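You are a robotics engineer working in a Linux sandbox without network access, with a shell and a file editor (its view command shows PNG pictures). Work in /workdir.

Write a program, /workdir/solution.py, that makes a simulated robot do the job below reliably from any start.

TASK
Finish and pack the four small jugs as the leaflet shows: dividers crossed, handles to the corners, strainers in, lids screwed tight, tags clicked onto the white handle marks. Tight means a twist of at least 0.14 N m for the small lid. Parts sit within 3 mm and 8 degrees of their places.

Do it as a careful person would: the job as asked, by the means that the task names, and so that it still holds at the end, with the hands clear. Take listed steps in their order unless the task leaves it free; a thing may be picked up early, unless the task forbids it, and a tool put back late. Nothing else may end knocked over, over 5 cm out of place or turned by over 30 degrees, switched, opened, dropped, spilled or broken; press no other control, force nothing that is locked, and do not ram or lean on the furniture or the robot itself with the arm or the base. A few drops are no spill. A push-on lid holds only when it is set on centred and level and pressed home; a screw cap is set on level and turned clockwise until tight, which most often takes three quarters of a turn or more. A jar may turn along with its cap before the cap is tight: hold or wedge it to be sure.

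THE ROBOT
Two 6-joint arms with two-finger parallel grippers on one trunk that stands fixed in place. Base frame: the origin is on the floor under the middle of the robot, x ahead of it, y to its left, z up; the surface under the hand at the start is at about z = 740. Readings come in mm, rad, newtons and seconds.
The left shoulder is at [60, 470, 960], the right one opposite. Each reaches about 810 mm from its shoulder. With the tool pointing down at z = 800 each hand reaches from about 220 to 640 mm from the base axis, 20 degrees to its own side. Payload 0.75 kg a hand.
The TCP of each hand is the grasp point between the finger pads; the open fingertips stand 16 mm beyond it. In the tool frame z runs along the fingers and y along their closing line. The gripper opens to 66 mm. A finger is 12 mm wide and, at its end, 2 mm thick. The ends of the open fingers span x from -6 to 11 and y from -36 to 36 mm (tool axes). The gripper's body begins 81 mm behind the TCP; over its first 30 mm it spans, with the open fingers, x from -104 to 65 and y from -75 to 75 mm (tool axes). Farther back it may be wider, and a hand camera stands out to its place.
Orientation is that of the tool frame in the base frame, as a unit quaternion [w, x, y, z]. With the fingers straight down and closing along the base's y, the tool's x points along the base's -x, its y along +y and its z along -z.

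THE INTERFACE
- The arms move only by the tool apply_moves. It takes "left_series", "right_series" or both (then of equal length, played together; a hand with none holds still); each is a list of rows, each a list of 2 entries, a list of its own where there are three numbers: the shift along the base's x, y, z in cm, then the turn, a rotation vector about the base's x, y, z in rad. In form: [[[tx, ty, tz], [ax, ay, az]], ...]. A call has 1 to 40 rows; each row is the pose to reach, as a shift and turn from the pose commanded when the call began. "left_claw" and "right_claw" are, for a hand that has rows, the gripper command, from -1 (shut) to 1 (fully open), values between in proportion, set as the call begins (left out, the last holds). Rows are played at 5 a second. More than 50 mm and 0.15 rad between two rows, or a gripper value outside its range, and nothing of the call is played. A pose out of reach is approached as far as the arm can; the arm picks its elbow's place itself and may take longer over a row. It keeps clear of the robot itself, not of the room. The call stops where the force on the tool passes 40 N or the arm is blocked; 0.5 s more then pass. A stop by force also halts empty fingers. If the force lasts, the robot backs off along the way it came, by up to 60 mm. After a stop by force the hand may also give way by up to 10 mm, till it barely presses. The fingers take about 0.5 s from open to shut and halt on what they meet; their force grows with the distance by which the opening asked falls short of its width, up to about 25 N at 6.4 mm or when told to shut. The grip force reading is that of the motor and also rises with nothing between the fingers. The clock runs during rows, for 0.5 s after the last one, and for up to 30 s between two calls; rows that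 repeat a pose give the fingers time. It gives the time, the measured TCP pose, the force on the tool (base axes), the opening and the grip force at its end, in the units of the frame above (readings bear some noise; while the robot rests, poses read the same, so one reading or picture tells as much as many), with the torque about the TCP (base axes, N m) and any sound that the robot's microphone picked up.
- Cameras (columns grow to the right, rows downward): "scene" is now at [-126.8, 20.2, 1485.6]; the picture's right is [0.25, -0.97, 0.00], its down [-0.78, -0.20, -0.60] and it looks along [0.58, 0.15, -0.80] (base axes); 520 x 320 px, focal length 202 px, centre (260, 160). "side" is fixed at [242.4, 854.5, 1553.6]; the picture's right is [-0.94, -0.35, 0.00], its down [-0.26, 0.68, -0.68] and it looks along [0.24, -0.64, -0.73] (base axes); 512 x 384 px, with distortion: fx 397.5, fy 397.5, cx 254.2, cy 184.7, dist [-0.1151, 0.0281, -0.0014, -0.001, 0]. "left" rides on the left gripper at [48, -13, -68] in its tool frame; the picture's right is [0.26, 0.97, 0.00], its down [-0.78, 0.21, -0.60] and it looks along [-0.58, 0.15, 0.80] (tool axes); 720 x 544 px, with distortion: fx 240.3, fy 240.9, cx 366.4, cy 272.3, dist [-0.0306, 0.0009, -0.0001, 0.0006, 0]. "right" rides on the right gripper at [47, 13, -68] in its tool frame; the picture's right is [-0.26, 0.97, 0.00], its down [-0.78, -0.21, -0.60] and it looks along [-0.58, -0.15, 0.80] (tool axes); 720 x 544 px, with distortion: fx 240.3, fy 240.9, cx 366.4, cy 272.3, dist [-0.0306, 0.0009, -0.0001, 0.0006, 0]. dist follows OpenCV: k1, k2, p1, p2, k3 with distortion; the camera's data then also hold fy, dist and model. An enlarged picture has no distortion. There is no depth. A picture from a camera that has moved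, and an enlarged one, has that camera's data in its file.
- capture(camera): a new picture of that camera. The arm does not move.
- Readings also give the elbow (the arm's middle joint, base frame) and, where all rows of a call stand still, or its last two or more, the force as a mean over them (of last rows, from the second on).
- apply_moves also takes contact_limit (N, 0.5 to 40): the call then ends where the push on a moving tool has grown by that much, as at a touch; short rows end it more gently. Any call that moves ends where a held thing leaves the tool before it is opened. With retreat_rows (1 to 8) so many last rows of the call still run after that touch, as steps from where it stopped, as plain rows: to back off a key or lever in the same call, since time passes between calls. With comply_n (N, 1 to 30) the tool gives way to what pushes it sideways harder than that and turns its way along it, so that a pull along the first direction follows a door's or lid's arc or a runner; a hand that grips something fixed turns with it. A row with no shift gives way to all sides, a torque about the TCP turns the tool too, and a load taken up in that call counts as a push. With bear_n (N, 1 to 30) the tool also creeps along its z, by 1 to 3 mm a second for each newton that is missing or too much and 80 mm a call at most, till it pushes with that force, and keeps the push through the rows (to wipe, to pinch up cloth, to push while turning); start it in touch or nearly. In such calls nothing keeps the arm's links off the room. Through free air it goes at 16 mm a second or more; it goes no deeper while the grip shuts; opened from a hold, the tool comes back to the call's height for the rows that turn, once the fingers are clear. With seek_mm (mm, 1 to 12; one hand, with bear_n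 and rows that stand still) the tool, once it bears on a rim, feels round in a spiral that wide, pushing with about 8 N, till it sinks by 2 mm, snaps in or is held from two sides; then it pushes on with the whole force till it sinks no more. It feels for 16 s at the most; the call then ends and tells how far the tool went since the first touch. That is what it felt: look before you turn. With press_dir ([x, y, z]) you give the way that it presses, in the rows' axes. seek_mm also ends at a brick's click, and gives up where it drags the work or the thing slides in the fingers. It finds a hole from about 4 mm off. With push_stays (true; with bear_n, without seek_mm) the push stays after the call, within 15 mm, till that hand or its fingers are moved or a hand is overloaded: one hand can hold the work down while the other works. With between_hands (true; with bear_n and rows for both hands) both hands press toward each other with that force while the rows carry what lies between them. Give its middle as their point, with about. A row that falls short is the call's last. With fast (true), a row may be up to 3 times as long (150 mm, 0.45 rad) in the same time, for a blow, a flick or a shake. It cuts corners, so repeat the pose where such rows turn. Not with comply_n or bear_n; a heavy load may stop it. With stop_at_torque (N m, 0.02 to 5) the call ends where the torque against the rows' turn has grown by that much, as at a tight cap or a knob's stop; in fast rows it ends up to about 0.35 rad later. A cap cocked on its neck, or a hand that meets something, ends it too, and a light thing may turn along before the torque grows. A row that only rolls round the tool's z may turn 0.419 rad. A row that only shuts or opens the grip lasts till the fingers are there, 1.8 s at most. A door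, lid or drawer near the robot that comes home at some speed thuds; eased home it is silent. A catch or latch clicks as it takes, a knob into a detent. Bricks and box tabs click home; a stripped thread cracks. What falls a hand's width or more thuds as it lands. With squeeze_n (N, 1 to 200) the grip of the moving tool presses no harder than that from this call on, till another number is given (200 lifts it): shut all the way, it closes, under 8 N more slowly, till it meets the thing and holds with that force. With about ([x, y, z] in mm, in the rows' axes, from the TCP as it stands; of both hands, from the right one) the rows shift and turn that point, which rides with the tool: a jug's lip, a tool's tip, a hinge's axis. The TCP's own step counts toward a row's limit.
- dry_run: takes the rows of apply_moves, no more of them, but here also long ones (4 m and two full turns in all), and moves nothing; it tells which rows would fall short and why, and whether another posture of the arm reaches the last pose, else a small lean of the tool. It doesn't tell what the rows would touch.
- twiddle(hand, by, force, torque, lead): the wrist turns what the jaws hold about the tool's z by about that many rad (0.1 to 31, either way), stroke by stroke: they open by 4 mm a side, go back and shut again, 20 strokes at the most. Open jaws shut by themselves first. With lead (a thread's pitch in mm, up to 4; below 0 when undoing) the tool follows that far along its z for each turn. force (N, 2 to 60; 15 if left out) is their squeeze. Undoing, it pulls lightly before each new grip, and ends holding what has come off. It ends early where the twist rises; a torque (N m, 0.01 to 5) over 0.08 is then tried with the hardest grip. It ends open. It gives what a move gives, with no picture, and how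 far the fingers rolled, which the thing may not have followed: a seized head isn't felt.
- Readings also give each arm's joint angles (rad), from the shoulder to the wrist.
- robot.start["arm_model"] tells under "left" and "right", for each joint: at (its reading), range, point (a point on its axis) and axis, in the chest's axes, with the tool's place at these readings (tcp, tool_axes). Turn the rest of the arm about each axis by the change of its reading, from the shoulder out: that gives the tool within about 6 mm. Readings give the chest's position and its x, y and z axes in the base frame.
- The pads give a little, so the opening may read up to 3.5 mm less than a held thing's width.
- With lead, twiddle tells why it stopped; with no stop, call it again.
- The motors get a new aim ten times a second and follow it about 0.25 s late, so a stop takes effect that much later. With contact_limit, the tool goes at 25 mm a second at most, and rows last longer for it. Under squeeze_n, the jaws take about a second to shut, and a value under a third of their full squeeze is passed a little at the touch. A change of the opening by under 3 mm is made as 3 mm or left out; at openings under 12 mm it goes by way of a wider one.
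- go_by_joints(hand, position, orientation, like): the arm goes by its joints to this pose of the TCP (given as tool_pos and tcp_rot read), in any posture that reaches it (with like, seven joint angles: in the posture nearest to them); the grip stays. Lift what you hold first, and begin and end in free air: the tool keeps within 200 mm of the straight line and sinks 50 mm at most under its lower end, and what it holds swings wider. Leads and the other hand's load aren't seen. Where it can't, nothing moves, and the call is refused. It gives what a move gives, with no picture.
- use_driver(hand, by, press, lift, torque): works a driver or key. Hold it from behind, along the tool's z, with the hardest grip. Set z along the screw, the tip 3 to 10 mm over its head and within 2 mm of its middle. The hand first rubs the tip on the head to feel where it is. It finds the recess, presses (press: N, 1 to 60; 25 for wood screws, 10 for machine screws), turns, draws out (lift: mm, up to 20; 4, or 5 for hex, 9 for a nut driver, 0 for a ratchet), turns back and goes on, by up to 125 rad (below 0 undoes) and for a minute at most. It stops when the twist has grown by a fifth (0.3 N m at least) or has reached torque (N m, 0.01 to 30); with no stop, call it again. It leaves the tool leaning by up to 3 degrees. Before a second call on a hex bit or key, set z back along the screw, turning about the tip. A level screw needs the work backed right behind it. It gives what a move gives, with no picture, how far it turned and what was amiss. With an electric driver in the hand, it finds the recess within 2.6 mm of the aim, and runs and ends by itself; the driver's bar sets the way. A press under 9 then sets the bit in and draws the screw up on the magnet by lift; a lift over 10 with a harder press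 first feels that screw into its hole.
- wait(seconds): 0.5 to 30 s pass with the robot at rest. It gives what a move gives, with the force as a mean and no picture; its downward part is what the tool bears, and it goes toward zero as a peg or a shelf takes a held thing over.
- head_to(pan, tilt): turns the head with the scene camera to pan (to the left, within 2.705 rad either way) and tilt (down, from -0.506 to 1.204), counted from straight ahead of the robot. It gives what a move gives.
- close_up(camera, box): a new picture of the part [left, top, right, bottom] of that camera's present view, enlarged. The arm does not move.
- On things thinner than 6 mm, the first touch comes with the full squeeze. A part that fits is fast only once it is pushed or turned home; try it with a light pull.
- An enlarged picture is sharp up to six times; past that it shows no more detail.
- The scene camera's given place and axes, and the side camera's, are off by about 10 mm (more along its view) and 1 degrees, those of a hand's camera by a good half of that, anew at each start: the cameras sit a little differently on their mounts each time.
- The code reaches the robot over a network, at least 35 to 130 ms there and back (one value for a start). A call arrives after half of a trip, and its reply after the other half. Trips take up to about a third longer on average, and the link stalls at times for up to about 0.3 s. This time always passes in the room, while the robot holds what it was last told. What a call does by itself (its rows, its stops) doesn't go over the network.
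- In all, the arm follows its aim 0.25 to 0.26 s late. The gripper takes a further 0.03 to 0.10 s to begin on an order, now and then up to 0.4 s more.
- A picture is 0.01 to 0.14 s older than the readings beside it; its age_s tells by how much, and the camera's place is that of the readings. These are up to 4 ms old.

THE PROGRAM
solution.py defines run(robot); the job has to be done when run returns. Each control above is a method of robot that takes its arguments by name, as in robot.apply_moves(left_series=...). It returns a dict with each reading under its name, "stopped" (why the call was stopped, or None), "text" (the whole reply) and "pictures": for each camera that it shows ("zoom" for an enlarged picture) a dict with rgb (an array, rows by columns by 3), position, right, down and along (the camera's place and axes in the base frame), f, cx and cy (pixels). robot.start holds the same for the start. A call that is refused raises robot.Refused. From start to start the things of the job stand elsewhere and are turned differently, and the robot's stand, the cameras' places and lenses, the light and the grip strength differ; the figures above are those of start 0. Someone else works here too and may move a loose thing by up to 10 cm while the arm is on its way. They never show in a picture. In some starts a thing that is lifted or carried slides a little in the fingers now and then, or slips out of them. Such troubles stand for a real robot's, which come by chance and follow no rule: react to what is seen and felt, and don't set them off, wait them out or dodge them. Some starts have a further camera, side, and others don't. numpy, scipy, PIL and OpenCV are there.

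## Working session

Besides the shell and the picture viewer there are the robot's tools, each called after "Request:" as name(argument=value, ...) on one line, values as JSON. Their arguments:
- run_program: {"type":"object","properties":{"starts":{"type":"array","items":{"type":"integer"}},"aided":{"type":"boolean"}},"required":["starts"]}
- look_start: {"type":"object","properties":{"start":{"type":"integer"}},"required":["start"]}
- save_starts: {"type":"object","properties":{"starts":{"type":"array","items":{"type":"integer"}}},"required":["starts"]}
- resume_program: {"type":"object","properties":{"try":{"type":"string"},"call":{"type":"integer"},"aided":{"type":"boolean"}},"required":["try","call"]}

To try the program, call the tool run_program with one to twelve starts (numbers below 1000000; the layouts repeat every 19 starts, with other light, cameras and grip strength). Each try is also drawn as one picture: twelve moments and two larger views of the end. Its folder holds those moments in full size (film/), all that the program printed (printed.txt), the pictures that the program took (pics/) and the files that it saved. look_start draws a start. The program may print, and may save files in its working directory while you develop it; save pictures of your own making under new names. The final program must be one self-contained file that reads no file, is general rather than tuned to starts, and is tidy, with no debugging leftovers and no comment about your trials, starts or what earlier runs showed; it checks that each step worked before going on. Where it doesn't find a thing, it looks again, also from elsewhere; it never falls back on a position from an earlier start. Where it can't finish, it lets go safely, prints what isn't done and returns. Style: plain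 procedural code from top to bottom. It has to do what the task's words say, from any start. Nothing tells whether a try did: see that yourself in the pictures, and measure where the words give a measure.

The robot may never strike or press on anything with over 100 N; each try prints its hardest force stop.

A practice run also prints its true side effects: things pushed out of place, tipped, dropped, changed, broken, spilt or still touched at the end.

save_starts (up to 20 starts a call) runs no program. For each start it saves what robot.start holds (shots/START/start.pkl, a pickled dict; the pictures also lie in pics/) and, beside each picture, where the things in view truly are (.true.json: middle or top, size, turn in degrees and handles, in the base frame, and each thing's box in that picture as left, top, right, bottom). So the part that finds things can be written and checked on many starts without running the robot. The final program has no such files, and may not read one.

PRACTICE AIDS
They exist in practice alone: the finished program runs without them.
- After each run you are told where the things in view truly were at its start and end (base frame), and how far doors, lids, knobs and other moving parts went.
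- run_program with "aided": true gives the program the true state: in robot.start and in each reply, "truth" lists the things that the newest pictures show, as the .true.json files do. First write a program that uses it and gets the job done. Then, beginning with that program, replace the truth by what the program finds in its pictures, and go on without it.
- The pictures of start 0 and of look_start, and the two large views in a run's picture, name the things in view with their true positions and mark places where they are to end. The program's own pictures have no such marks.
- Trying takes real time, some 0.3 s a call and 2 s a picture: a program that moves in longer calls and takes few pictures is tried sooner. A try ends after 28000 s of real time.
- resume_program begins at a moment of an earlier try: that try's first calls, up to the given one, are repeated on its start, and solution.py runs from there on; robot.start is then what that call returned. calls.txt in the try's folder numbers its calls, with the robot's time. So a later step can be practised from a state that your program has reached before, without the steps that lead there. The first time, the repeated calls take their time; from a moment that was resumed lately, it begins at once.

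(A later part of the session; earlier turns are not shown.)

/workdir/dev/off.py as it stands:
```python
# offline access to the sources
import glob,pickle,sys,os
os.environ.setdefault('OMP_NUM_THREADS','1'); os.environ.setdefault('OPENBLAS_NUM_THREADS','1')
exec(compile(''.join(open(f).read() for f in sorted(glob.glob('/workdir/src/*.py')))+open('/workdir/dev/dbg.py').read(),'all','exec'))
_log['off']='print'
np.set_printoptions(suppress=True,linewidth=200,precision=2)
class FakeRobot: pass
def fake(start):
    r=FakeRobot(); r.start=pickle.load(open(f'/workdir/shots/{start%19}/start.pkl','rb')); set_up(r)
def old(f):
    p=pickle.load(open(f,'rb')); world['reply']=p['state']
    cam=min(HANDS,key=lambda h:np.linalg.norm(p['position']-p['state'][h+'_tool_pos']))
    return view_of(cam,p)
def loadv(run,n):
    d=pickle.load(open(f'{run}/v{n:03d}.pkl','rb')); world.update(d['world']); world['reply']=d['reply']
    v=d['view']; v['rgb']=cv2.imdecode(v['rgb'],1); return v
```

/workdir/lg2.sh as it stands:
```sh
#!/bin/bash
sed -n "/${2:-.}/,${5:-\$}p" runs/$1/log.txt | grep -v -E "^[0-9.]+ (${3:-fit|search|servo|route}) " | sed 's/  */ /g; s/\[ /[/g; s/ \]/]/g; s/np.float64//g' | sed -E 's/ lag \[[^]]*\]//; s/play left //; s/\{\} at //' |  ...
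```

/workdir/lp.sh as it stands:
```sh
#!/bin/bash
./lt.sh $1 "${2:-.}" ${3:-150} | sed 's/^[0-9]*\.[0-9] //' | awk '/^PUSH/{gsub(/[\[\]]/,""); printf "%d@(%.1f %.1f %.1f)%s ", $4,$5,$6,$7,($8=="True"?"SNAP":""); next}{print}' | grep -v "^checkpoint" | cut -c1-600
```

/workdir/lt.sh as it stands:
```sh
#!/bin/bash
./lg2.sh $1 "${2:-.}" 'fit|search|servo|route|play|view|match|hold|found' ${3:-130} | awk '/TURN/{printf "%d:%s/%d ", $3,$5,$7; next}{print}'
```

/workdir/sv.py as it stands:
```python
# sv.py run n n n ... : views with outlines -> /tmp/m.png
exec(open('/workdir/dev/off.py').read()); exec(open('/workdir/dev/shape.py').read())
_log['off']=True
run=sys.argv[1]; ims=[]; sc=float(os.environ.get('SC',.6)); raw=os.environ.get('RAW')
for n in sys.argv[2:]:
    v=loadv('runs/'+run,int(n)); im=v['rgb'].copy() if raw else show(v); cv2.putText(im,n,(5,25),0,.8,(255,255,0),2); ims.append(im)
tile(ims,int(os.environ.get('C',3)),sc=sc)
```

```bash
cd /workdir && cat src/40_shapes.py
```

```text
# ---------------------------------------------------------------- shapes

TIP = 16.0                      # the fingertips' z in the tool's frame
PAD_BACK, PAD_FRONT = -1.55, 8.4
PAD = (PAD_BACK + PAD_FRONT) / 2


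def finger_section(depth):
    """The corners of the left finger at a depth behind its tip, with the fingers shut."""
    return [(x, y, TIP - depth) for x in (PAD_BACK - 0.356 * depth, PAD_FRONT + 0.2 * depth)
            for y in (0.1 * depth, 1.9 + 0.443 * depth)]


FINGER_CORNERS = (finger_section(0) + finger_section(62),
                  finger_section(34) + finger_section(62) + [(x, y, z) for x, z in ((26, -32), (26, -48), (20, -81), (-22, -81))
                                                             for y in (7, 32)])
FINGER = {side: [hull(np.array(corners) * (1, side, 1)) for corners in FINGER_CORNERS] for side in (1, -1)}
HAND_BODY = (((-35, -75, -111), (35, 75, -81)), ((-104, -25, -135), (-35, 25, -85)), ((30, -28, -90), (68, 28, -56)),
             ((-45, -45, -230), (45, 45, -111)))
BODY = [box(*corners) for corners in HAND_BODY]


def hand_solids(pose, opening, whole):
    return [(FINGER[side], pose @ shift(y=side * opening / 2)) for side in (1, -1)] + [(BODY, pose)] * whole


def finger_outline(opening):
    rows = []
    for side in (1, -1):
        near, far, farther = ((np.array(finger_section(depth)) + (0, opening / 2, 0)) * (1, side, 1) for depth in (0, 28, 50))
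        rows += [segment(near[3], far[3], (0.3, side, 0.3), "dark", 2), segment(near[0], farther[0], (-1, -side, 0), "dark", 3),
                 segment(near[0], near[2], (0, -side, 1), "dark", 1.5)]
    return np.concatenate(rows)


def facing(eye, half, step):
    """Angles round a turned shape on the side toward the eye."""
    return np.degrees(np.arctan2(eye[1], eye[0])) + np.arange(-half, half + 1, step)


# Each thing has its origin in the middle of its foot; a tag and the rail have it in the middle of their top.
OUTER, INNER, WALL_TOP, FLOOR = 125.5, 121.5, 100.0, 4.0
CARD_LENGTH, CARD_HEIGHT, CARD_HALF, FLAP = 120.0, 90.0, 1.5, 28.0
RIM, NECK, SEAT, MARK, CELL = 172.3, 157.5, 105.2, (-52.0, 0.0, 169.6), 53.8
JUG_BODY = ((0, 41), (7, 43.4), (30, 44), (50, 43.9), (70, 43.3), (90, 42), (110, 38.9), (132, 31.3))
SPOUT = ((26.5, 13.9), (35, 7.9), (43.6, 0))
CAP_LOW, CAP_TOP, STRAINER_TOP, CLIP = 13.4, 26.0, 54.0, 2.5
LEVER = [(3.9, 5.7, 29.5), (-32, 7.1, 31), (-41, 5.8, 31), (-43.9, 3, 31)]
LEVER += [(x, -y, z) for x, y, z in LEVER[::-1]]
CLIP_HALF = 3.9
CLIP_PROFILE = np.array([(10.5, 0), (10.5, -15.1), (8.45, -15.1), (8.45, -CLIP), (-8.45, -CLIP), (-8.45, -20.3),
                         (-10.5, -20.3), (-10.5, 0)])


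def carton_outline(eye):
    rows = [polygon(rectangle((-OUTER, OUTER), (-OUTER, OUTER), WALL_TOP), "card top", 7),
            polygon(rectangle((-INNER, INNER), (-INNER, INNER), WALL_TOP), "bright", 7, -1)]
    for out in radial((0, 90, 180, 270)):
        if eye @ out > OUTER + 30:
            along = OUTER * np.cross(UP, out)
            rows.append(segment(OUTER * out - along, OUTER * out + along, -UP, "card", 14))
    return np.concatenate(rows)


def divider_outline(flap, eye):
    """flap: the side (1 or -1) to which the flap at +x is folded; 1 has its slot above, -1 below."""
    rows = []
    for end in (1, -1):
        x, inner, y = end * CARD_LENGTH, end * (CARD_LENGTH - 2 * CARD_HALF), end * flap
        for side in (1, -1):
            rows.append(segment((6 * end, side * CARD_HALF, CARD_HEIGHT), (inner, side * CARD_HALF, CARD_HEIGHT),
                                (0, side, 0), "card top", 5))
            if side * eye[1] > 20:
                rows.append(segment((6 * end, side * CARD_HALF, 0), (inner, side * CARD_HALF, 0), -UP, "any", 8))
        if flap > 0:
            rows.append(segment((5.5 * end, -1, CARD_HEIGHT), (5.5 * end, 1, CARD_HEIGHT), (-end, 0, 0), "card top", 0.4))
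        else:
            near = np.copysign(CARD_HALF, eye[1])
            rows.append(segment((2 * end, near, 8), (2 * end, near, 44), (-end, 0, 0), "bright", 4))
        corners = ((x, -y * CARD_HALF), (x, y * FLAP), (inner, y * FLAP), (inner, y * CARD_HALF))
        for a, b, out in zip(corners, corners[1:], ((end, 0, 0), (0, y, 0), (-end, 0, 0))):
            rows.append(segment((*a, CARD_HEIGHT), (*b, CARD_HEIGHT), out, "card top", 2.5))
        for corner, first, second in zip(corners, ((0, -y), (end, 0), (0, y)), ((end, 0), (0, y), (-end, 0))):
            shows = np.array([first, second]) @ (eye[:2] - corner) > 0
            if shows[0] != shows[1]:
                rows.append(segment((*corner, 3), (*corner, CARD_HEIGHT - 3), (*np.add(first, second), 0), "any", 6))
    return np.concatenate(rows)


def divider_solids(flap):
    return [box((-CARD_LENGTH, -CARD_HALF, 0), (CARD_LENGTH, CARD_HALF, CARD_HEIGHT))] + [
        box((end * (CARD_LENGTH - 2 * CARD_HALF), 0, 0), (end * CARD_LENGTH, end * flap * FLAP, CARD_HEIGHT))
        for end in (1, -1)]


def jug_outline(eye):
    angles, near = np.arange(0, 360, 8.0), facing(eye, 64, 8)
    rows = [circle(29.3, RIM, angles[(angles > 30) & (angles < 330) & (abs(angles - 180) > 16)], "grey top"),
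            circle(22.8, RIM, angles[5:-4], "bright", (-1, 0)), circle(15.3, NECK, angles[::2], "dark"),
            flanks(((141, 29.5), (169, 29.5)), eye, "grey", 5), flanks(JUG_BODY[1:], eye, "pink", 6),
            circle(30.4, 132.4, near, "pink", (0, 1)), circle(43.4, 7, near, "pink", (0, -1)),
            polygon(rectangle((-56.5, -47.4), (-6.35, 6.35), MARK[2]), "bright", 3)]
    for side in (1, -1):
        rows += [segment((a[0], a[1] * side, RIM), (b[0], b[1] * side, RIM), (0.6, 0.8 * side, 0), "grey top", 2)
                 for a, b in zip(SPOUT, SPOUT[1:])]
        rows.append(segment((-32, 7 * side, 167), (-64, 7 * side, 167), (0, side, 0), "grey top", 3))
        if abs(eye[1]) < 0.3 * abs(eye[0] + 79):
            rows.append(segment((-79, 7 * side, 65), (-79, 7 * side, 145), (0, side, 0), "grey", 8))
    return np.concatenate(rows)


def lid_outline(eye):
    angles = np.arange(0, 360, 8.0)
    rows = [circle(29.5, CAP_TOP, angles[abs(angles - 180) > 20], "bright"), polygon(LEVER, "grey", 2.5),
            flanks(((CAP_LOW + 1, 29.5), (CAP_TOP - 2, 29.5)), eye, "red", 3), flanks(((1, 22.2), (12, 22.2)), eye, "grey", 3)]
    if eye[2] < np.hypot(*eye[:2]):
        rows.append(circle(29.5, CAP_LOW, facing(eye, 64, 8), "red", (0, -1)))
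    return np.concatenate(rows)


def strainer_outline(eye):
    angles = np.arange(0, 360, 10.0)
    return np.concatenate([circle(21.2, STRAINER_TOP, angles, "any"), circle(12.7, STRAINER_TOP, angles[::2], "any"),
                           flanks(((4, 13.8), (46, 13.8)), eye, "grey", 3)])


def tag_outline(eye):
    """The edges that stand against what lies behind the tag; from afar, the disc counts only if its face shows."""
    rows, ends, near = [], np.roll(CLIP_PROFILE, -1, 0), np.linalg.norm(eye) < 125
    normals, kind = unit((ends - CLIP_PROFILE)[:, ::-1] * (-1, 1)), "clip" if near else "yellow"
    shown = ((eye[1:] - CLIP_PROFILE) * normals).sum(1) > 0
    for k, (a, b) in enumerate(zip(CLIP_PROFILE, ends)):
        for x in (CLIP_HALF, -CLIP_HALF):
            if (eye[0] / x > 1) != shown[k]:
                rows.append(segment((x, *a), (x, *b), (x / CLIP_HALF, *normals[k]), kind, 1.2))
        if shown[k] != shown[k - 1] and a[1] != -CLIP:
            rows.append(segment((-CLIP_HALF, *a), (CLIP_HALF, *a), (0, *(normals[k] + normals[k - 1])), kind, 1.2))
    if near or eye[1] < -30:
        out = radial(np.arange(110, 431, 10))[:, (0, 2, 1)]
        for y, side in ((-10.4, -1), (-8.5, 1)):
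            rim = edge(18 * out + (0, y, -37.1), np.cross(out, (0, 1, 0)), out + (0, side, 0), "any")
            rows.append(rim[(((eye - rim[:, :3]) * out).sum(1) > 0) != (side * (eye[1] - y) > 0)])
    return np.concatenate(rows)


def rail_outline(eye):
    return np.concatenate([polygon(rectangle((-123, 123), (-7, 7), 0), "grey top", 5)])


OUTLINES = {"carton": carton_outline, "divider": lambda eye: divider_outline(1, eye),
            "cross divider": lambda eye: divider_outline(-1, eye), "jug": jug_outline, "lid": lid_outline,
            "strainer": strainer_outline, "tag": tag_outline, "rail": rail_outline}
SOLIDS = {"carton": [hull(carry(turn("z", angle), list(itertools.product((INNER, OUTER), (-OUTER, OUTER), (0, WALL_TOP)))))
                     for angle in (0, 90, 180, 270)],
          "divider": divider_solids(1), "cross divider": divider_solids(-1),
          "jug": [turned(*JUG_BODY[1::2], (0, 42)), turned((132, 29.5), (156, 29.5)), box((-84, -7, 58), (-74.5, 7, 152)),
                  hull([(x, y, z) for x, z in ((-28, 169), (-65, 169), (-79, 162), (-84, 150), (-28, 152)) for y in (7, -7)]),
                  hull([(44, 0, RIM), (26, 13, RIM), (26, -13, RIM), (28, 0, 152)])]
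                 + [turned((156, 26), (156, 29.3), (RIM, 26), (RIM, 29.3), angles=(a, a + 20, a + 40)) for a in range(0, 360, 40)],
          "lid": [turned((0, 22.2), (CAP_LOW, 22.2)), turned((CAP_LOW, 29.5), (CAP_TOP, 29.5)), box((-43.9, -6, 27), (3.9, 6, 30.5))],
          "strainer": [turned((0, 12), (3, 13.8), (52, 13.8)), turned((52.3, 21.2), (STRAINER_TOP, 21.2))],
          "tag": [box((-3.9, -10.5, -CLIP), (3.9, 10.5, 0)), box((-3.9, -10.5, -20.3), (3.9, -8.45, 0)),
                  box((-3.9, 8.45, -15.1), (3.9, 10.5, 0)),
                  hull([(18 * x, y, 18 * z - 37.1) for x, z, _ in radial(range(0, 360, 30)) for y in (-10.4, -8.5)])],
          "rail": [box((-123, -7, -9), (123, 7, 0))] + [box((110 * end, -9, -66), (128 * end, 9, -9)) for end in (1, -1)]}
# The height of each kind's top face above its origin, and of its origin above the table at the start.
TOPS = {"carton": (WALL_TOP, 0), "divider": (CARD_HEIGHT, 0), "cross divider": (CARD_HEIGHT, 0), "jug": (RIM, 0),
        "lid": (CAP_TOP, 0), "strainer": (STRAINER_TOP, 0), "tag": (0, 68.0), "rail": (0, 68.0 - CLIP)}
```

```bash
cd /workdir && cat dev/tagrel.py; python - <<'E'
import pickle
for n in (208,210,212,213):
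    d=pickle.load(open('runs/055_start23/v%03d.pkl'%n,'rb')); T=d['reply'].get('truth') or []; T=T if isinstance(T,list) else T['things']
    print(n,[(t['name'],t['centre'],t['yaw'],t['tilt']) for t in T if 'tag' in t['name'] or 'jug' in t['name'] or 'carton' in t['name']])
E
./lp.sh 055_start25 'STEP 19' 400| grep -E "@" | sed -n 2p | cut -c300-; ./lg2.sh 055_start25 'STEP 19' 'fit|search|servo|route|play' 150 | awk '/STEP 20/{exit}{print}' | tail -40
```

```text
exec(open('dev/truecam.py').read())
run=sys.argv[1]
for n in map(int,sys.argv[2:]):
    v=loadv('runs/%s'%run,n); T=truths(); h=v['camera']; tag=world[h]['held']; P=pose_in(v,tag)
    t=min([x for x in T if x['name']=='clip tag'] or [None],key=lambda x:x and np.linalg.norm(np.array(x['centre'])-P[:3,3]))
    jug=min(things('jug'),key=lambda j:np.linalg.norm((j['pose']@TAG_PLACE-P)[:3,3]))
    j=min([x for x in T if x['name']=='small jug'] or [None],key=lambda x:x and np.linalg.norm(np.array(x['centre'][:2])-jug['pose'][:2,3]))
    l=min([x for x in T if x['name']=='small lid'] or [None],key=lambda x:x and np.linalg.norm(np.array(x['centre'][:2])-jug['pose'][:2,3]))
    mine=untwist(inverse(jug['pose']@TAG_PLACE)@P)
    print(n,'mine',mine.round(1),'grasp',tag['grasp'][:3,3].round(1),'gap',gap(h),'jug',jug['pose'][:2,3],round(yaw_of(jug['pose'])))
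    if t and j:
        J=standing(*j['centre'],j['yaw'])@shift(20,0,-86)
        print('    true',(inverse(J@TAG_PLACE)@standing(*t['centre'],t['yaw'])@shift(0,1.2,27.5))[:3,3].round(1),'yaw',t['yaw']-j['yaw'],'tilt',t['tilt'],'jug',J[:2,3],j['yaw'],j['tilt'],j['foot_top_z'],'lid',l and l['yaw'])
208 [('display carton', [461.0, 230.0, 790.0], -91.0, 0), ('small jug', [397.0, 298.0, 830.0], -51.0, 0), ('small jug', [392.0, 164.0, 830.0], 45.0, 0), ('small jug', [530.0, 161.0, 830.0], 134.0, 0), ('small jug', [531.0, 299.0, 830.0], -135.0, 0), ('clip tag', [377.0, 323.0, 889.0], -51.0, 0), ('clip tag', [369.0, 142.0, 889.0], 44.0, 0)]
210 [('display carton', [461.0, 230.0, 790.0], -91.0, 0), ('small jug', [397.0, 298.0, 830.0], -51.0, 0), ('small jug', [392.0, 164.0, 830.0], 45.0, 0), ('small jug', [530.0, 161.0, 830.0], 134.0, 0), ('small jug', [531.0, 299.0, 830.0], -135.0, 0), ('clip tag', [377.0, 323.0, 889.0], -51.0, 0), ('clip tag', [369.0, 142.0, 889.0], 44.0, 0)]
212 [('display carton', [461.0, 230.0, 790.0], -91.0, 0), ('small jug', [397.0, 298.0, 830.0], -51.0, 0), ('small jug', [392.0, 164.0, 830.0], 45.0, 0), ('small jug', [530.0, 161.0, 830.0], 134.0, 0), ('small jug', [531.0, 299.0, 830.0], -135.0, 0), ('clip tag', [377.0, 323.0, 889.0], -51.0, 0), ('clip tag', [369.0, 142.0, 889.0], 44.0, 0)]
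213 [('display carton', [461.0, 230.0, 790.0], -91.0, 0), ('small jug', [396.0, 298.0, 830.0], -51.0, 0), ('small jug', [391.0, 164.0, 830.0], 45.0, 0), ('small jug', [530.0, 161.0, 830.0], 134.0, 0), ('small jug', [516.0, 286.0, 830.0], -137.0, 0), ('clip tag', [377.0, 322.0, 889.0], -51.0, 0), ('clip tag', [369.0, 142.0, 889.0], 44.0, 0)]
-2.6) 24@(-1.1 0.5 -2.2) 2@(0.2 0.4 1.2) 4@(-1.3 1.1 0.9) 7@(-1.7 0.9 0.6) 10@(-1.7 0.9 0.5) 16@(-1.9 0.8 0.3) 18@(-1.2 0.2 -0.5)SNAP HOME [-5.11 0.15 -2.07]
1533.0 match tag [461.92 -5.9 807.93] 90.43 0.01 by [0.33 -0.86 -1.33 -0. -0.01 -0.14] found 0.92 0.92
1536.8 AT tag [0.51 0.5 1.42 -0.13 0.1 0.04]
1549.7 view 213 left
1549.7 hold tag pose [558.48 317.36 993.01] -133.93 tilt 2.10 found 0.91
1549.7 view 214 left
1549.7 match jug [511.51 269.45 744.9] -135.56 0.04 by [-0.18 0.05 -0.34 -0.04 -0. 0.1] found 0.75 0.75
1554.4 view 215 left
1554.4 hold tag pose [548.97 314.31 943.84] -135.51 tilt 0.95 found 0.91
1554.4 view 216 left
1554.4 match jug [511.5 269.48 744.67] -135.48 0.02 by [-0.01 0.03 -0.24 -0.01 -0.02 0.08] found 1.00 1.00
1558.4 view 217 left
1559.5 PUSH [10.9 -4.5 2.] [-0.37 0.72 14.35] False
1560.5 PUSH [11.5 -4.7 0.2] [0.81 -0.86 8.99] False
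1561.5 PUSH [12. -5.2 -0.4] [0.68 -0.26 4.2] False
1562.8 PUSH [-4.4 1.4 -0.8] [0.53 -0.41 4.24] False
1563.8 PUSH [-3.8 0.8 1.3] [0.18 0.29 4.08] False
1564.8 PUSH [-7.1 2.5 0.8] [0.38 0.03 -0.33] False
1565.8 PUSH [-9. 4.9 3.7] [-1.04 1.58 -0.29] False
1566.8 PUSH [9. -3.8 7.3] [-0.73 0.87 -0.55] False
1567.8 PUSH [8. -3.7 8.7] [-0.45 0.48 -0.51] False
1571.2 PUSH [-5.4 2.4 -1.3] [1.66 -1.11 -0.4] False
1572.2 PUSH [-9.2 3. 1.] [1.06 -0.89 -1.67] False
1573.2 PUSH [-8.5 3.9 4.2] [-1.31 0.87 -1.91] False
1574.2 PUSH [-2.4 1.3 7.3] [-1.62 1.12 -2.08] False
1575.2 PUSH [5.7 -2. 16.1] [-2.02 1.02 -2.42] False
1576.2 PUSH [1.3 0.2 16.7] [-2.01 0.84 -2.5] False
1577.2 PUSH [3.2 -0.3 19.] [-1.55 1.02 -2.49] False
1578.2 PUSH [0.9 0.4 19.8] [-0.82 0.19 -2.63] False
1579.2 PUSH [6. -1.8 24.7] [-1.15 0.48 -2.23] False
1583.9 PUSH [-7. 2.7 2.3] [0.25 0.42 1.22] False
1584.9 PUSH [-10.2 4. 4.4] [-1.26 1.06 0.92] False
1585.9 PUSH [-8.4 3.4 7.3] [-1.7 0.95 0.55] False
1586.9 PUSH [-3. 1.2 10.3] [-1.74 0.87 0.48] False
1587.9 PUSH [2.5 -0.5 16.1] [-1.93 0.76 0.29] False
1588.9 PUSH [5.7 -1.1 18.7] [-1.22 0.21 -0.5] True
1590.5 HOME [-5.11 0.15 -2.07]
1594.3 view 218 left
1594.3 match jug [510.94 270.25 744.65] -136.52 0.02 by [-0.56 0.77 -0.01 -0.02 -0. -1.04] found 0.85 0.87
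1594.3 RESULT jug [-0.01 0.32 -0.43 0. 0. -0.9] TRUE (array([127.11278789, -123.90988058, 0.4]), 86.0, 0, 0)
1594.3 checkpoint s20 call 1085
```

```bash
cd /workdir && SC=0.62 python sv.py 055_start25 215 217 218 && cat dev/truecam.py | head -40; cat dev/dbg.py
```

```text
exec(open('/workdir/dev/off.py').read()); exec(open('/workdir/dev/shape.py').read())
_log['off']=True
def truths():
    T=world['reply'].get('truth') or []
    return T if isinstance(T,list) else T['things']
NAME={'jug':('small jug',(-20,0,86)),'carton':('display carton',(0,0,50)),'tag':('clip tag',(0,0,-27.5)),'lid':('small lid',(-7.2,0,16)),'strainer':('tea strainer',(0,0,27)),'divider':('card divider',(0,0,45)),'cross divider':('card divider',(0,0,45))}
def truepose(t,T):
    if t['kind'] not in NAME: return None
    nm,c=NAME[t['kind']]; mine=carry(t['pose'],c)
    C=[x for x in T if x['name']==nm and np.linalg.norm(np.array(x['centre'])-mine)<14 and ('divider' not in nm or abs(wrapped(x['yaw']-yaw_of(t['pose']),180))<20)]
    if not C: return None
    x=C[0]; yaw=yaw_of(t['pose'])+wrapped(x['yaw']-yaw_of(t['pose']),180 if 'divider' in nm else 90 if t['kind']=='carton' else 360)
    return standing(*x['centre'],yaw)@shift(*-np.array(c,float)),x['tilt']
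def camfit(v,kinds=('jug','carton','divider','cross divider')):
    T=truths(); rows=[]
    for t in things(*kinds):
        p=truepose(t,T)
        if p and p[1] in (0,180) and not holder(t):
            r=drawn(v,t,t['pose']); rows.append(moved(p[0],r))
    rows=np.concatenate(rows); C=v['pose']
    def fn(x): return moved(C@inverse(nudged(C,x)),rows)
    x,sd=shapefit([(v,fn,lambda r,x:np.ones(len(r),bool),range(6))],np.zeros(6),[5,5,5,1,1,1],[14,14,10,8,6,4,3,3,2,2])
    return x,sd


import pickle as _pickle, time as _time
_log = {"n": 0, "f": None, "t0": _time.time()}
def _fmt(a):
    if isinstance(a, np.ndarray): return np.array2string(a, precision=2, suppress_small=True, max_line_width=250).replace("\n", "")
    if isinstance(a, float): return "%.2f" % a
    return str(a)
def trace(*a):
    if _log.get("off"):
        if _log["off"] == "print": print(*map(_fmt, a))
        return
    if _log["f"] is None: _log["f"] = open("log.txt", "w")
    r = world["reply"]
    if a[0] == "play":
        h = a[1]; _log["calls"] = _log.get("calls", 0) + 1
        extra = [l for l in r["text"].split("\n") if not l.startswith(("t:", "left", "right", "chest", "head", "stops so far"))]
        a = a + ("at", tool(h)[:3, 3], "lag", between(world[h]["aim"], read_pose(h)), "F", r[h + "_ft_force"], "M", r[h + "_moment"], "gap", gap(h), r[h + "_gripper_force"], extra or "")
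    _log["f"].write("%.1f " % r.get("t", -1) + " ".join(map(_fmt, a)) + "\n"); _log["f"].flush()
def keep(view):
    if _log.get("off"): return
    _log["n"] += 1; view["n"] = _log["n"]
    st = {k: world[k] for k in world if k not in ("robot", "reply", "cov")}
    _pickle.dump({"view": dict(view, rgb=cv2.imencode(".png", view["rgb"])[1]), "world": st, "reply": {k: v for k, v in world["reply"].items() if k not in ("pictures", "arm_model")}}, open("v%03d.pkl" % _log["n"], "wb"))
    trace("view", _log["n"], view["camera"])
import faulthandler as _fh
_LIMIT = 6000
def _watch():
    if _log.get("off"): return
    if _time.time() - _log["t0"] > _LIMIT: raise SystemExit("watchdog: total time")
    _fh.dump_traceback_later(600, exit=True)
class _Counted:
    """counts calls, keeps truth"""
    def __init__(s, robot): s._r = robot; s.start = robot.start; s.Refused = robot.Refused
    def __getattr__(s, name):
        f = getattr(s._r, name)
        def call(**kw):
            _watch(); r = f(**kw); _log["call"] = _log.get("call", 0) + 1
            if r.get("truth"): _log["truth"] = r["truth"]
            _log["last"] = r
            return r
        return call
def checkpoint(name):
    if _log.get("off"): return
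    st = {k: world[k] for k in world if k not in ("robot", "reply", "cov")}
    _pickle.dump({"world": st, "call": _log.get("call", 0), "n": _log["n"], "reply": {k: v for k, v in world["reply"].items() if k not in ("pictures", "arm_model")}}, open("cp_%s.pkl" % name, "wb"))
    trace("checkpoint", name, "call", _log.get("call", 0))
def begin(robot):
    """dev entry: set up afresh or from an embedded checkpoint"""
    _watch(); robot = _Counted(robot)
    if _RESUME is None:
        set_up(robot); return None
    import base64
    d = _pickle.loads(base64.b64decode(_RESUME)); world.clear(); world.update(d["world"]); world.update(robot=robot, reply=d["reply"])
    _log["call"] = d["call"]; _log["n"] = d["n"]
    return d
_RESUME = None
```

View /tmp/m.png

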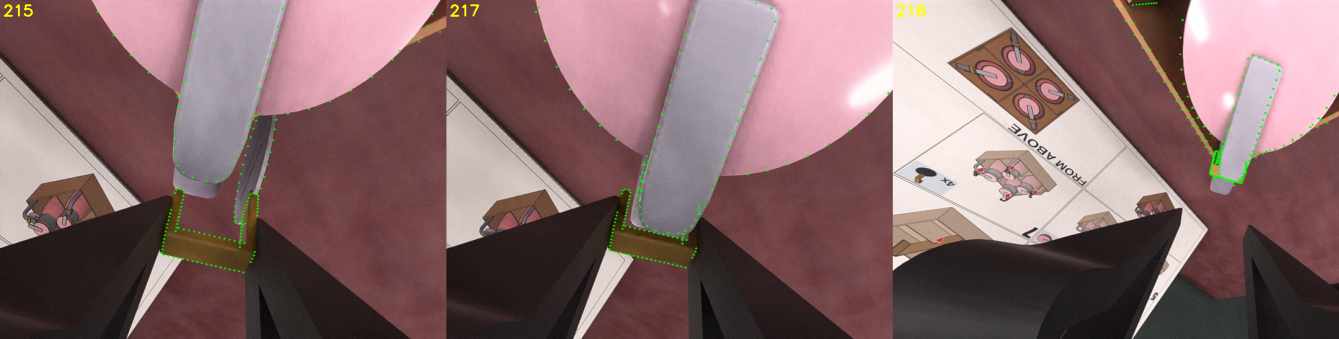

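```bash
cd /workdir && cat sv.py dev/crop.py; cat src/58_locate.py
```

```text
# sv.py run n n n ... : views with outlines -> /tmp/m.png
exec(open('/workdir/dev/off.py').read()); exec(open('/workdir/dev/shape.py').read())
_log['off']=True
run=sys.argv[1]; ims=[]; sc=float(os.environ.get('SC',.6)); raw=os.environ.get('RAW')
for n in sys.argv[2:]:
    v=loadv('runs/'+run,int(n)); im=v['rgb'].copy() if raw else show(v); cv2.putText(im,n,(5,25),0,.8,(255,255,0),2); ims.append(im)
tile(ims,int(os.environ.get('C',3)),sc=sc)
import pickle,cv2,numpy as np,sys
run=sys.argv[1]; x0,x1,y0,y1=map(float,sys.argv[2].split(','))
ims=[]
for n in map(int,sys.argv[3:]):
    d=pickle.load(open('runs/%s/v%03d.pkl'%(run,n),'rb')); im=cv2.imdecode(d['view']['rgb'],1)[...,::-1]
    h,w=im.shape[:2]
    c=im[int(h*y0):int(h*y1),int(w*x0):int(w*x1)]
    c=cv2.resize(c,None,fx=440/c.shape[1],fy=440/c.shape[1],interpolation=cv2.INTER_CUBIC); c=(255*(c/255.)**0.7).astype(np.uint8).copy(); cv2.putText(c,str(n),(5,20),0,0.7,(0,255,255),2); ims.append(c)
while len(ims)%3 and len(ims)>3: ims.append(0*ims[0])
cv2.imwrite('/tmp/m.png',np.vstack([np.hstack(ims[i:i+3]) for i in range(0,len(ims),3)]))


# ---------------------------------------------------------------- keeping track of the things

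ROUND = np.arange(0, 360, 10)
# For each kind: how many there are, the turns that are searched, and the least score of a find.
STOCK = {"carton": (1, np.arange(-45, 45, 1), 0.3), "divider": (1, np.arange(-180, 0, 1), 0.3),
         "cross divider": (1, np.arange(-180, 0, 1), 0.3), "jug": (4, ROUND, 0.28), "lid": (4, ROUND, 0.25),
         "strainer": (4, (0,), 0.4), "rail": (1, np.arange(-110, -70, 1), 0.3), "tag": (4, (-90,), 0.22)}
# The ways in which a thing may have slid in the fingers: along the tool's x and z, and swung about its y.
SLIDES = ((0, 0, 0), (0, 6, 0), (0, 12, 0), (0, -6, 0), (7, 0, 0), (-7, 0, 0), (0, 0, 8), (0, 0, -8), (0, 0, 16), (0, 0, -16),
          (0, 0, 24), (0, 0, -24))
WORKTOP = np.array([(260, -400), (780, 740)])
LOOKOUTS = {"left": ((310, 420, 1080, -10, 0, 0), (400, 560, 1060, 20, 5, 20), (560, 560, 1060, 0, 12, 0),
                     (480, 330, 1080, -30, 10, -30), (380, 120, 1020, -50, 15, -50)),
            "right": ((380, -280, 960, 10, 0, 0), (400, -60, 960, 50, 8, 50), (560, -240, 980, 20, 12, 20),
                      (560, -110, 980, 40, 20, 40))}


def relocate(thing, pose):
    """Gives a thing a new pose; what rests on it goes along."""
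    change = pose @ inverse(thing["pose"])
    for other in world["things"]:
        if rests_on(other, thing):
            other["pose"] = twist(untwist(change @ other["pose"]))


def unclaimed(found, kind, least, but=None):
    """Those of the candidates that reach a score, and are not where another thing of the sort is known to be."""
    sort = ("divider", "cross divider") if "divider" in kind else (kind,)
    taken = [thing["pose"][:2, 3] for thing in things(*sort) if thing is not but]
    return [pose for pose, score in found
            if score > least and all(np.linalg.norm(pose[:2, 3] - place) > 25 for place in taken)]


def refine(views, thing):
    """Fits a standing thing to the views that show it best."""
    def shown(view):
        return len(drawn(view, thing, thing["pose"])) / np.linalg.norm(view["pose"][:3, 3] - thing["pose"][:3, 3])

    views = sorted(views, key=shown)[-5:]
    pose = nudged(thing["pose"], fit(views, thing, (3, 3, 3, 0.1, 0.1, 3), 4)[0])
    thing["pose"] = standing(*pose[:3, 3], yaw_of(pose))


def take_stock(views):
    """Finds all things of the job; where some are missing, it looks again from elsewhere."""
    for attempt in range(3):
        for kind, (count, yaws, least) in STOCK.items():
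            area = WORKTOP
            if kind == "tag":
                area = [rail["pose"][:2, 3] + ((-20, -140), (20, 140)) for rail in things("rail")]
                area = area[0] if area else None
            if len(things(kind)) < count and area is not None:
                found = candidates(views, kind, TABLE + TOPS[kind][1], *area, yaws)
                trace("found", kind, *["(%d %d %d: %.2f)" % (p[0, 3], p[1, 3], yaw_of(p), s) for p, s in found[:count + 2]])  # DBG
                for pose in unclaimed(found, kind, least)[:count - len(things(kind))]:
                    thing = {"kind": kind, "pose": pose, "on": None}
                    world["things"].append(thing)
                    refine(views, thing)
        missing = [kind for kind in STOCK if len(things(kind)) < STOCK[kind][0]]
        if not missing:
            return
        views = []
        for hand in HANDS:
            for place in LOOKOUTS[hand]:
                lookout = within_reach(hand, pointing(place[:3], *place[3:]), 50 * attempt)
                follow(hand, arc(hand, tool(hand), lookout))
                views.append(look(hand))
            follow(hand, arc(hand, tool(hand), REST[hand]))
    raise Trouble("not found: " + ", ".join(missing))


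def bounds(thing, pose, margin):
    dots = LOAD_DOTS[thing["kind"]]
    return carry(pose, list(itertools.product(*zip(dots.min(0) - margin, dots.max(0) + margin))))


def holder(thing):
    return next((hand for hand in HANDS if world[hand]["held"] is thing), None)


def put(view, thing, pose):
    """Notes where a view shows a thing."""
    hand = holder(thing)
    if hand:
        thing["grasp"] = inverse(view["tools"][hand]) @ pose
    relocate(thing, pose)


def match(view, thing, reach, yaws):
    """Moves a thing to where a view shows it within reach (mm); gives the share of its outline found, or 0."""
    before, held = pose_in(view, thing), holder(thing)
    pose, best = before, 0.0
    level = {"tag": 2.5, "lid": 1.6, "strainer": 1.6, "rail": 0.05}.get(thing["kind"], 0.8)
    spread = (2, 2, 2, 3, 3, 3) if held else (3, 3, level, 0.15, 0.15, 3)
    searches = [(1.0, 0, (), 0), (0.92, reach, yaws, 0)]
    searches += [(0.6, reach, yaws, rise) for rise in (-4, 4) if thing["kind"] != "rail"]
    searches += [(0.84, 2, ROUND, 0)] * (thing["kind"] in ("jug", "lid") and not held and thing["on"] is None)
    for enough, area, turns, rise in searches:
        if best > enough:
            continue
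        put(view, thing, pose if turns is ROUND else shift(z=rise) @ before)
        if area:
            put(view, thing, nudged(thing["pose"], search([view], thing, area, turns, 1.5 if area > 4 else 1.0)[0]))
        nudge, _, found = fit([view], thing, spread, 2.5)
        if found > max(best + 0.03, 0.65 if thing["kind"] == "carton" else 0.45):
            pose, best = nudged(thing["pose"], nudge), found
    trace("match", thing["kind"], pose[:3, 3], float(yaw_of(pose)), float(tilt_of(pose)), "by", between(before, pose), "found", float(best), float(found))  # DBG
    put(view, thing, pose if held else standing(*pose[:3, 3], yaw_of(pose)))
    return best


def spot(hand, thing, reach=8.0):
    """Takes a close look at a standing thing; tells whether it is near where it was thought to be."""
    yaws = {"jug": range(-16, 17, 4), "lid": range(-12, 13, 6), "strainer": (0,), "tag": (0,)}
    view = look(hand, bounds(thing, thing["pose"], reach))
    return match(view, thing, reach, yaws.get(thing["kind"], (-1.5, -0.7, 0, 0.7, 1.5)))


def find_again(hand, thing):
    """Searches for a thing that has been moved, first from here and then from other places."""
    kind, place = thing["kind"], thing["pose"][:3, 3].copy()
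    z = TABLE + TOPS[kind][1]
    for k in range(6):
        if k:
            heading = bearing(hand, place) + (0, 0, 40, -40, 0, 60)[k]
            over = (place[0], place[1], max(z + TOPS[kind][0] + 130 + 15 * k, 960))
            travel(hand, clear_above(hand, pointing(over, heading, 10, heading)))
            if k == 1 and spot(hand, thing):
                return
        view = look(hand)
        found = candidates([view], kind, z, place[:2] - 130 - 25 * k, place[:2] + 130 + 25 * k, STOCK[kind][1])
        trace("found", kind, *["(%d %d %d: %.2f)" % (p[0, 3], p[1, 3], yaw_of(p), s) for p, s in found[:5]])  # DBG
        before = thing["pose"]
        for pose in unclaimed(found, kind, 0.6 * STOCK[kind][2], thing)[:2]:
            relocate(thing, pose)
            if spot(hand, thing) > 0.55:
                return
            relocate(thing, before)
    raise Trouble("a %s is not to be found" % kind)


def in_place(hand, thing, within=3.0):
    """Looks for a thing; tells whether it was within so many mm of where it was thought to be."""
    before = thing["pose"]
    if not spot(hand, thing):
        if holder(thing):
            raise Trouble("the %s is not in the hand" % thing["kind"])
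        if thing["on"] is None:
            find_again(hand, thing)
        elif in_place(hand, thing["on"]) and not spot(hand, thing, 16):
            raise Trouble("a %s is not where it was put" % thing["kind"])
    change = between(before, thing["pose"])
    return np.linalg.norm(change[:2]) < within and abs(change[5]) < 2.5 * within


def check_hold(hand):
    """Measures how the held thing sits in the fingers; tells whether it shows there."""
    thing = world[hand]["held"]
    cameras = HANDS if thing["kind"] == "cross divider" and hand == "left" else (hand,)
    views = [look(camera, bounds(thing, tool(hand) @ thing["grasp"], 8 if camera == hand else 25)) for camera in cameras]
    pads, before = shift(PAD, 0, TIP - 4), thing["grasp"]
    best, most = pose_in(views[0], thing), 0.4
    for x, z, swing in SLIDES:
        thing["grasp"] = shift(x, 0, z) @ pads @ turn("y", swing) @ inverse(pads) @ before
        for _ in range(2):
            pose = pose_in(views[0], thing)
            nudge, _, found = fit(views, thing, (2, 2, 2, 3, 3, 3), 3.5)
            put(views[0], thing, nudged(pose, nudge))
        if found > most:
            best, most = thing["pose"], found + 0.08
        if most > 0.75:
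            break
    put(views[0], thing, best)
    found = most - 0.08  # DBG
    trace("hold", thing["kind"], "pose", thing["pose"][:3, 3], float(yaw_of(thing["pose"])), "tilt", float(tilt_of(thing["pose"])), "found", float(found))  # DBG
    return most > 0.4
```

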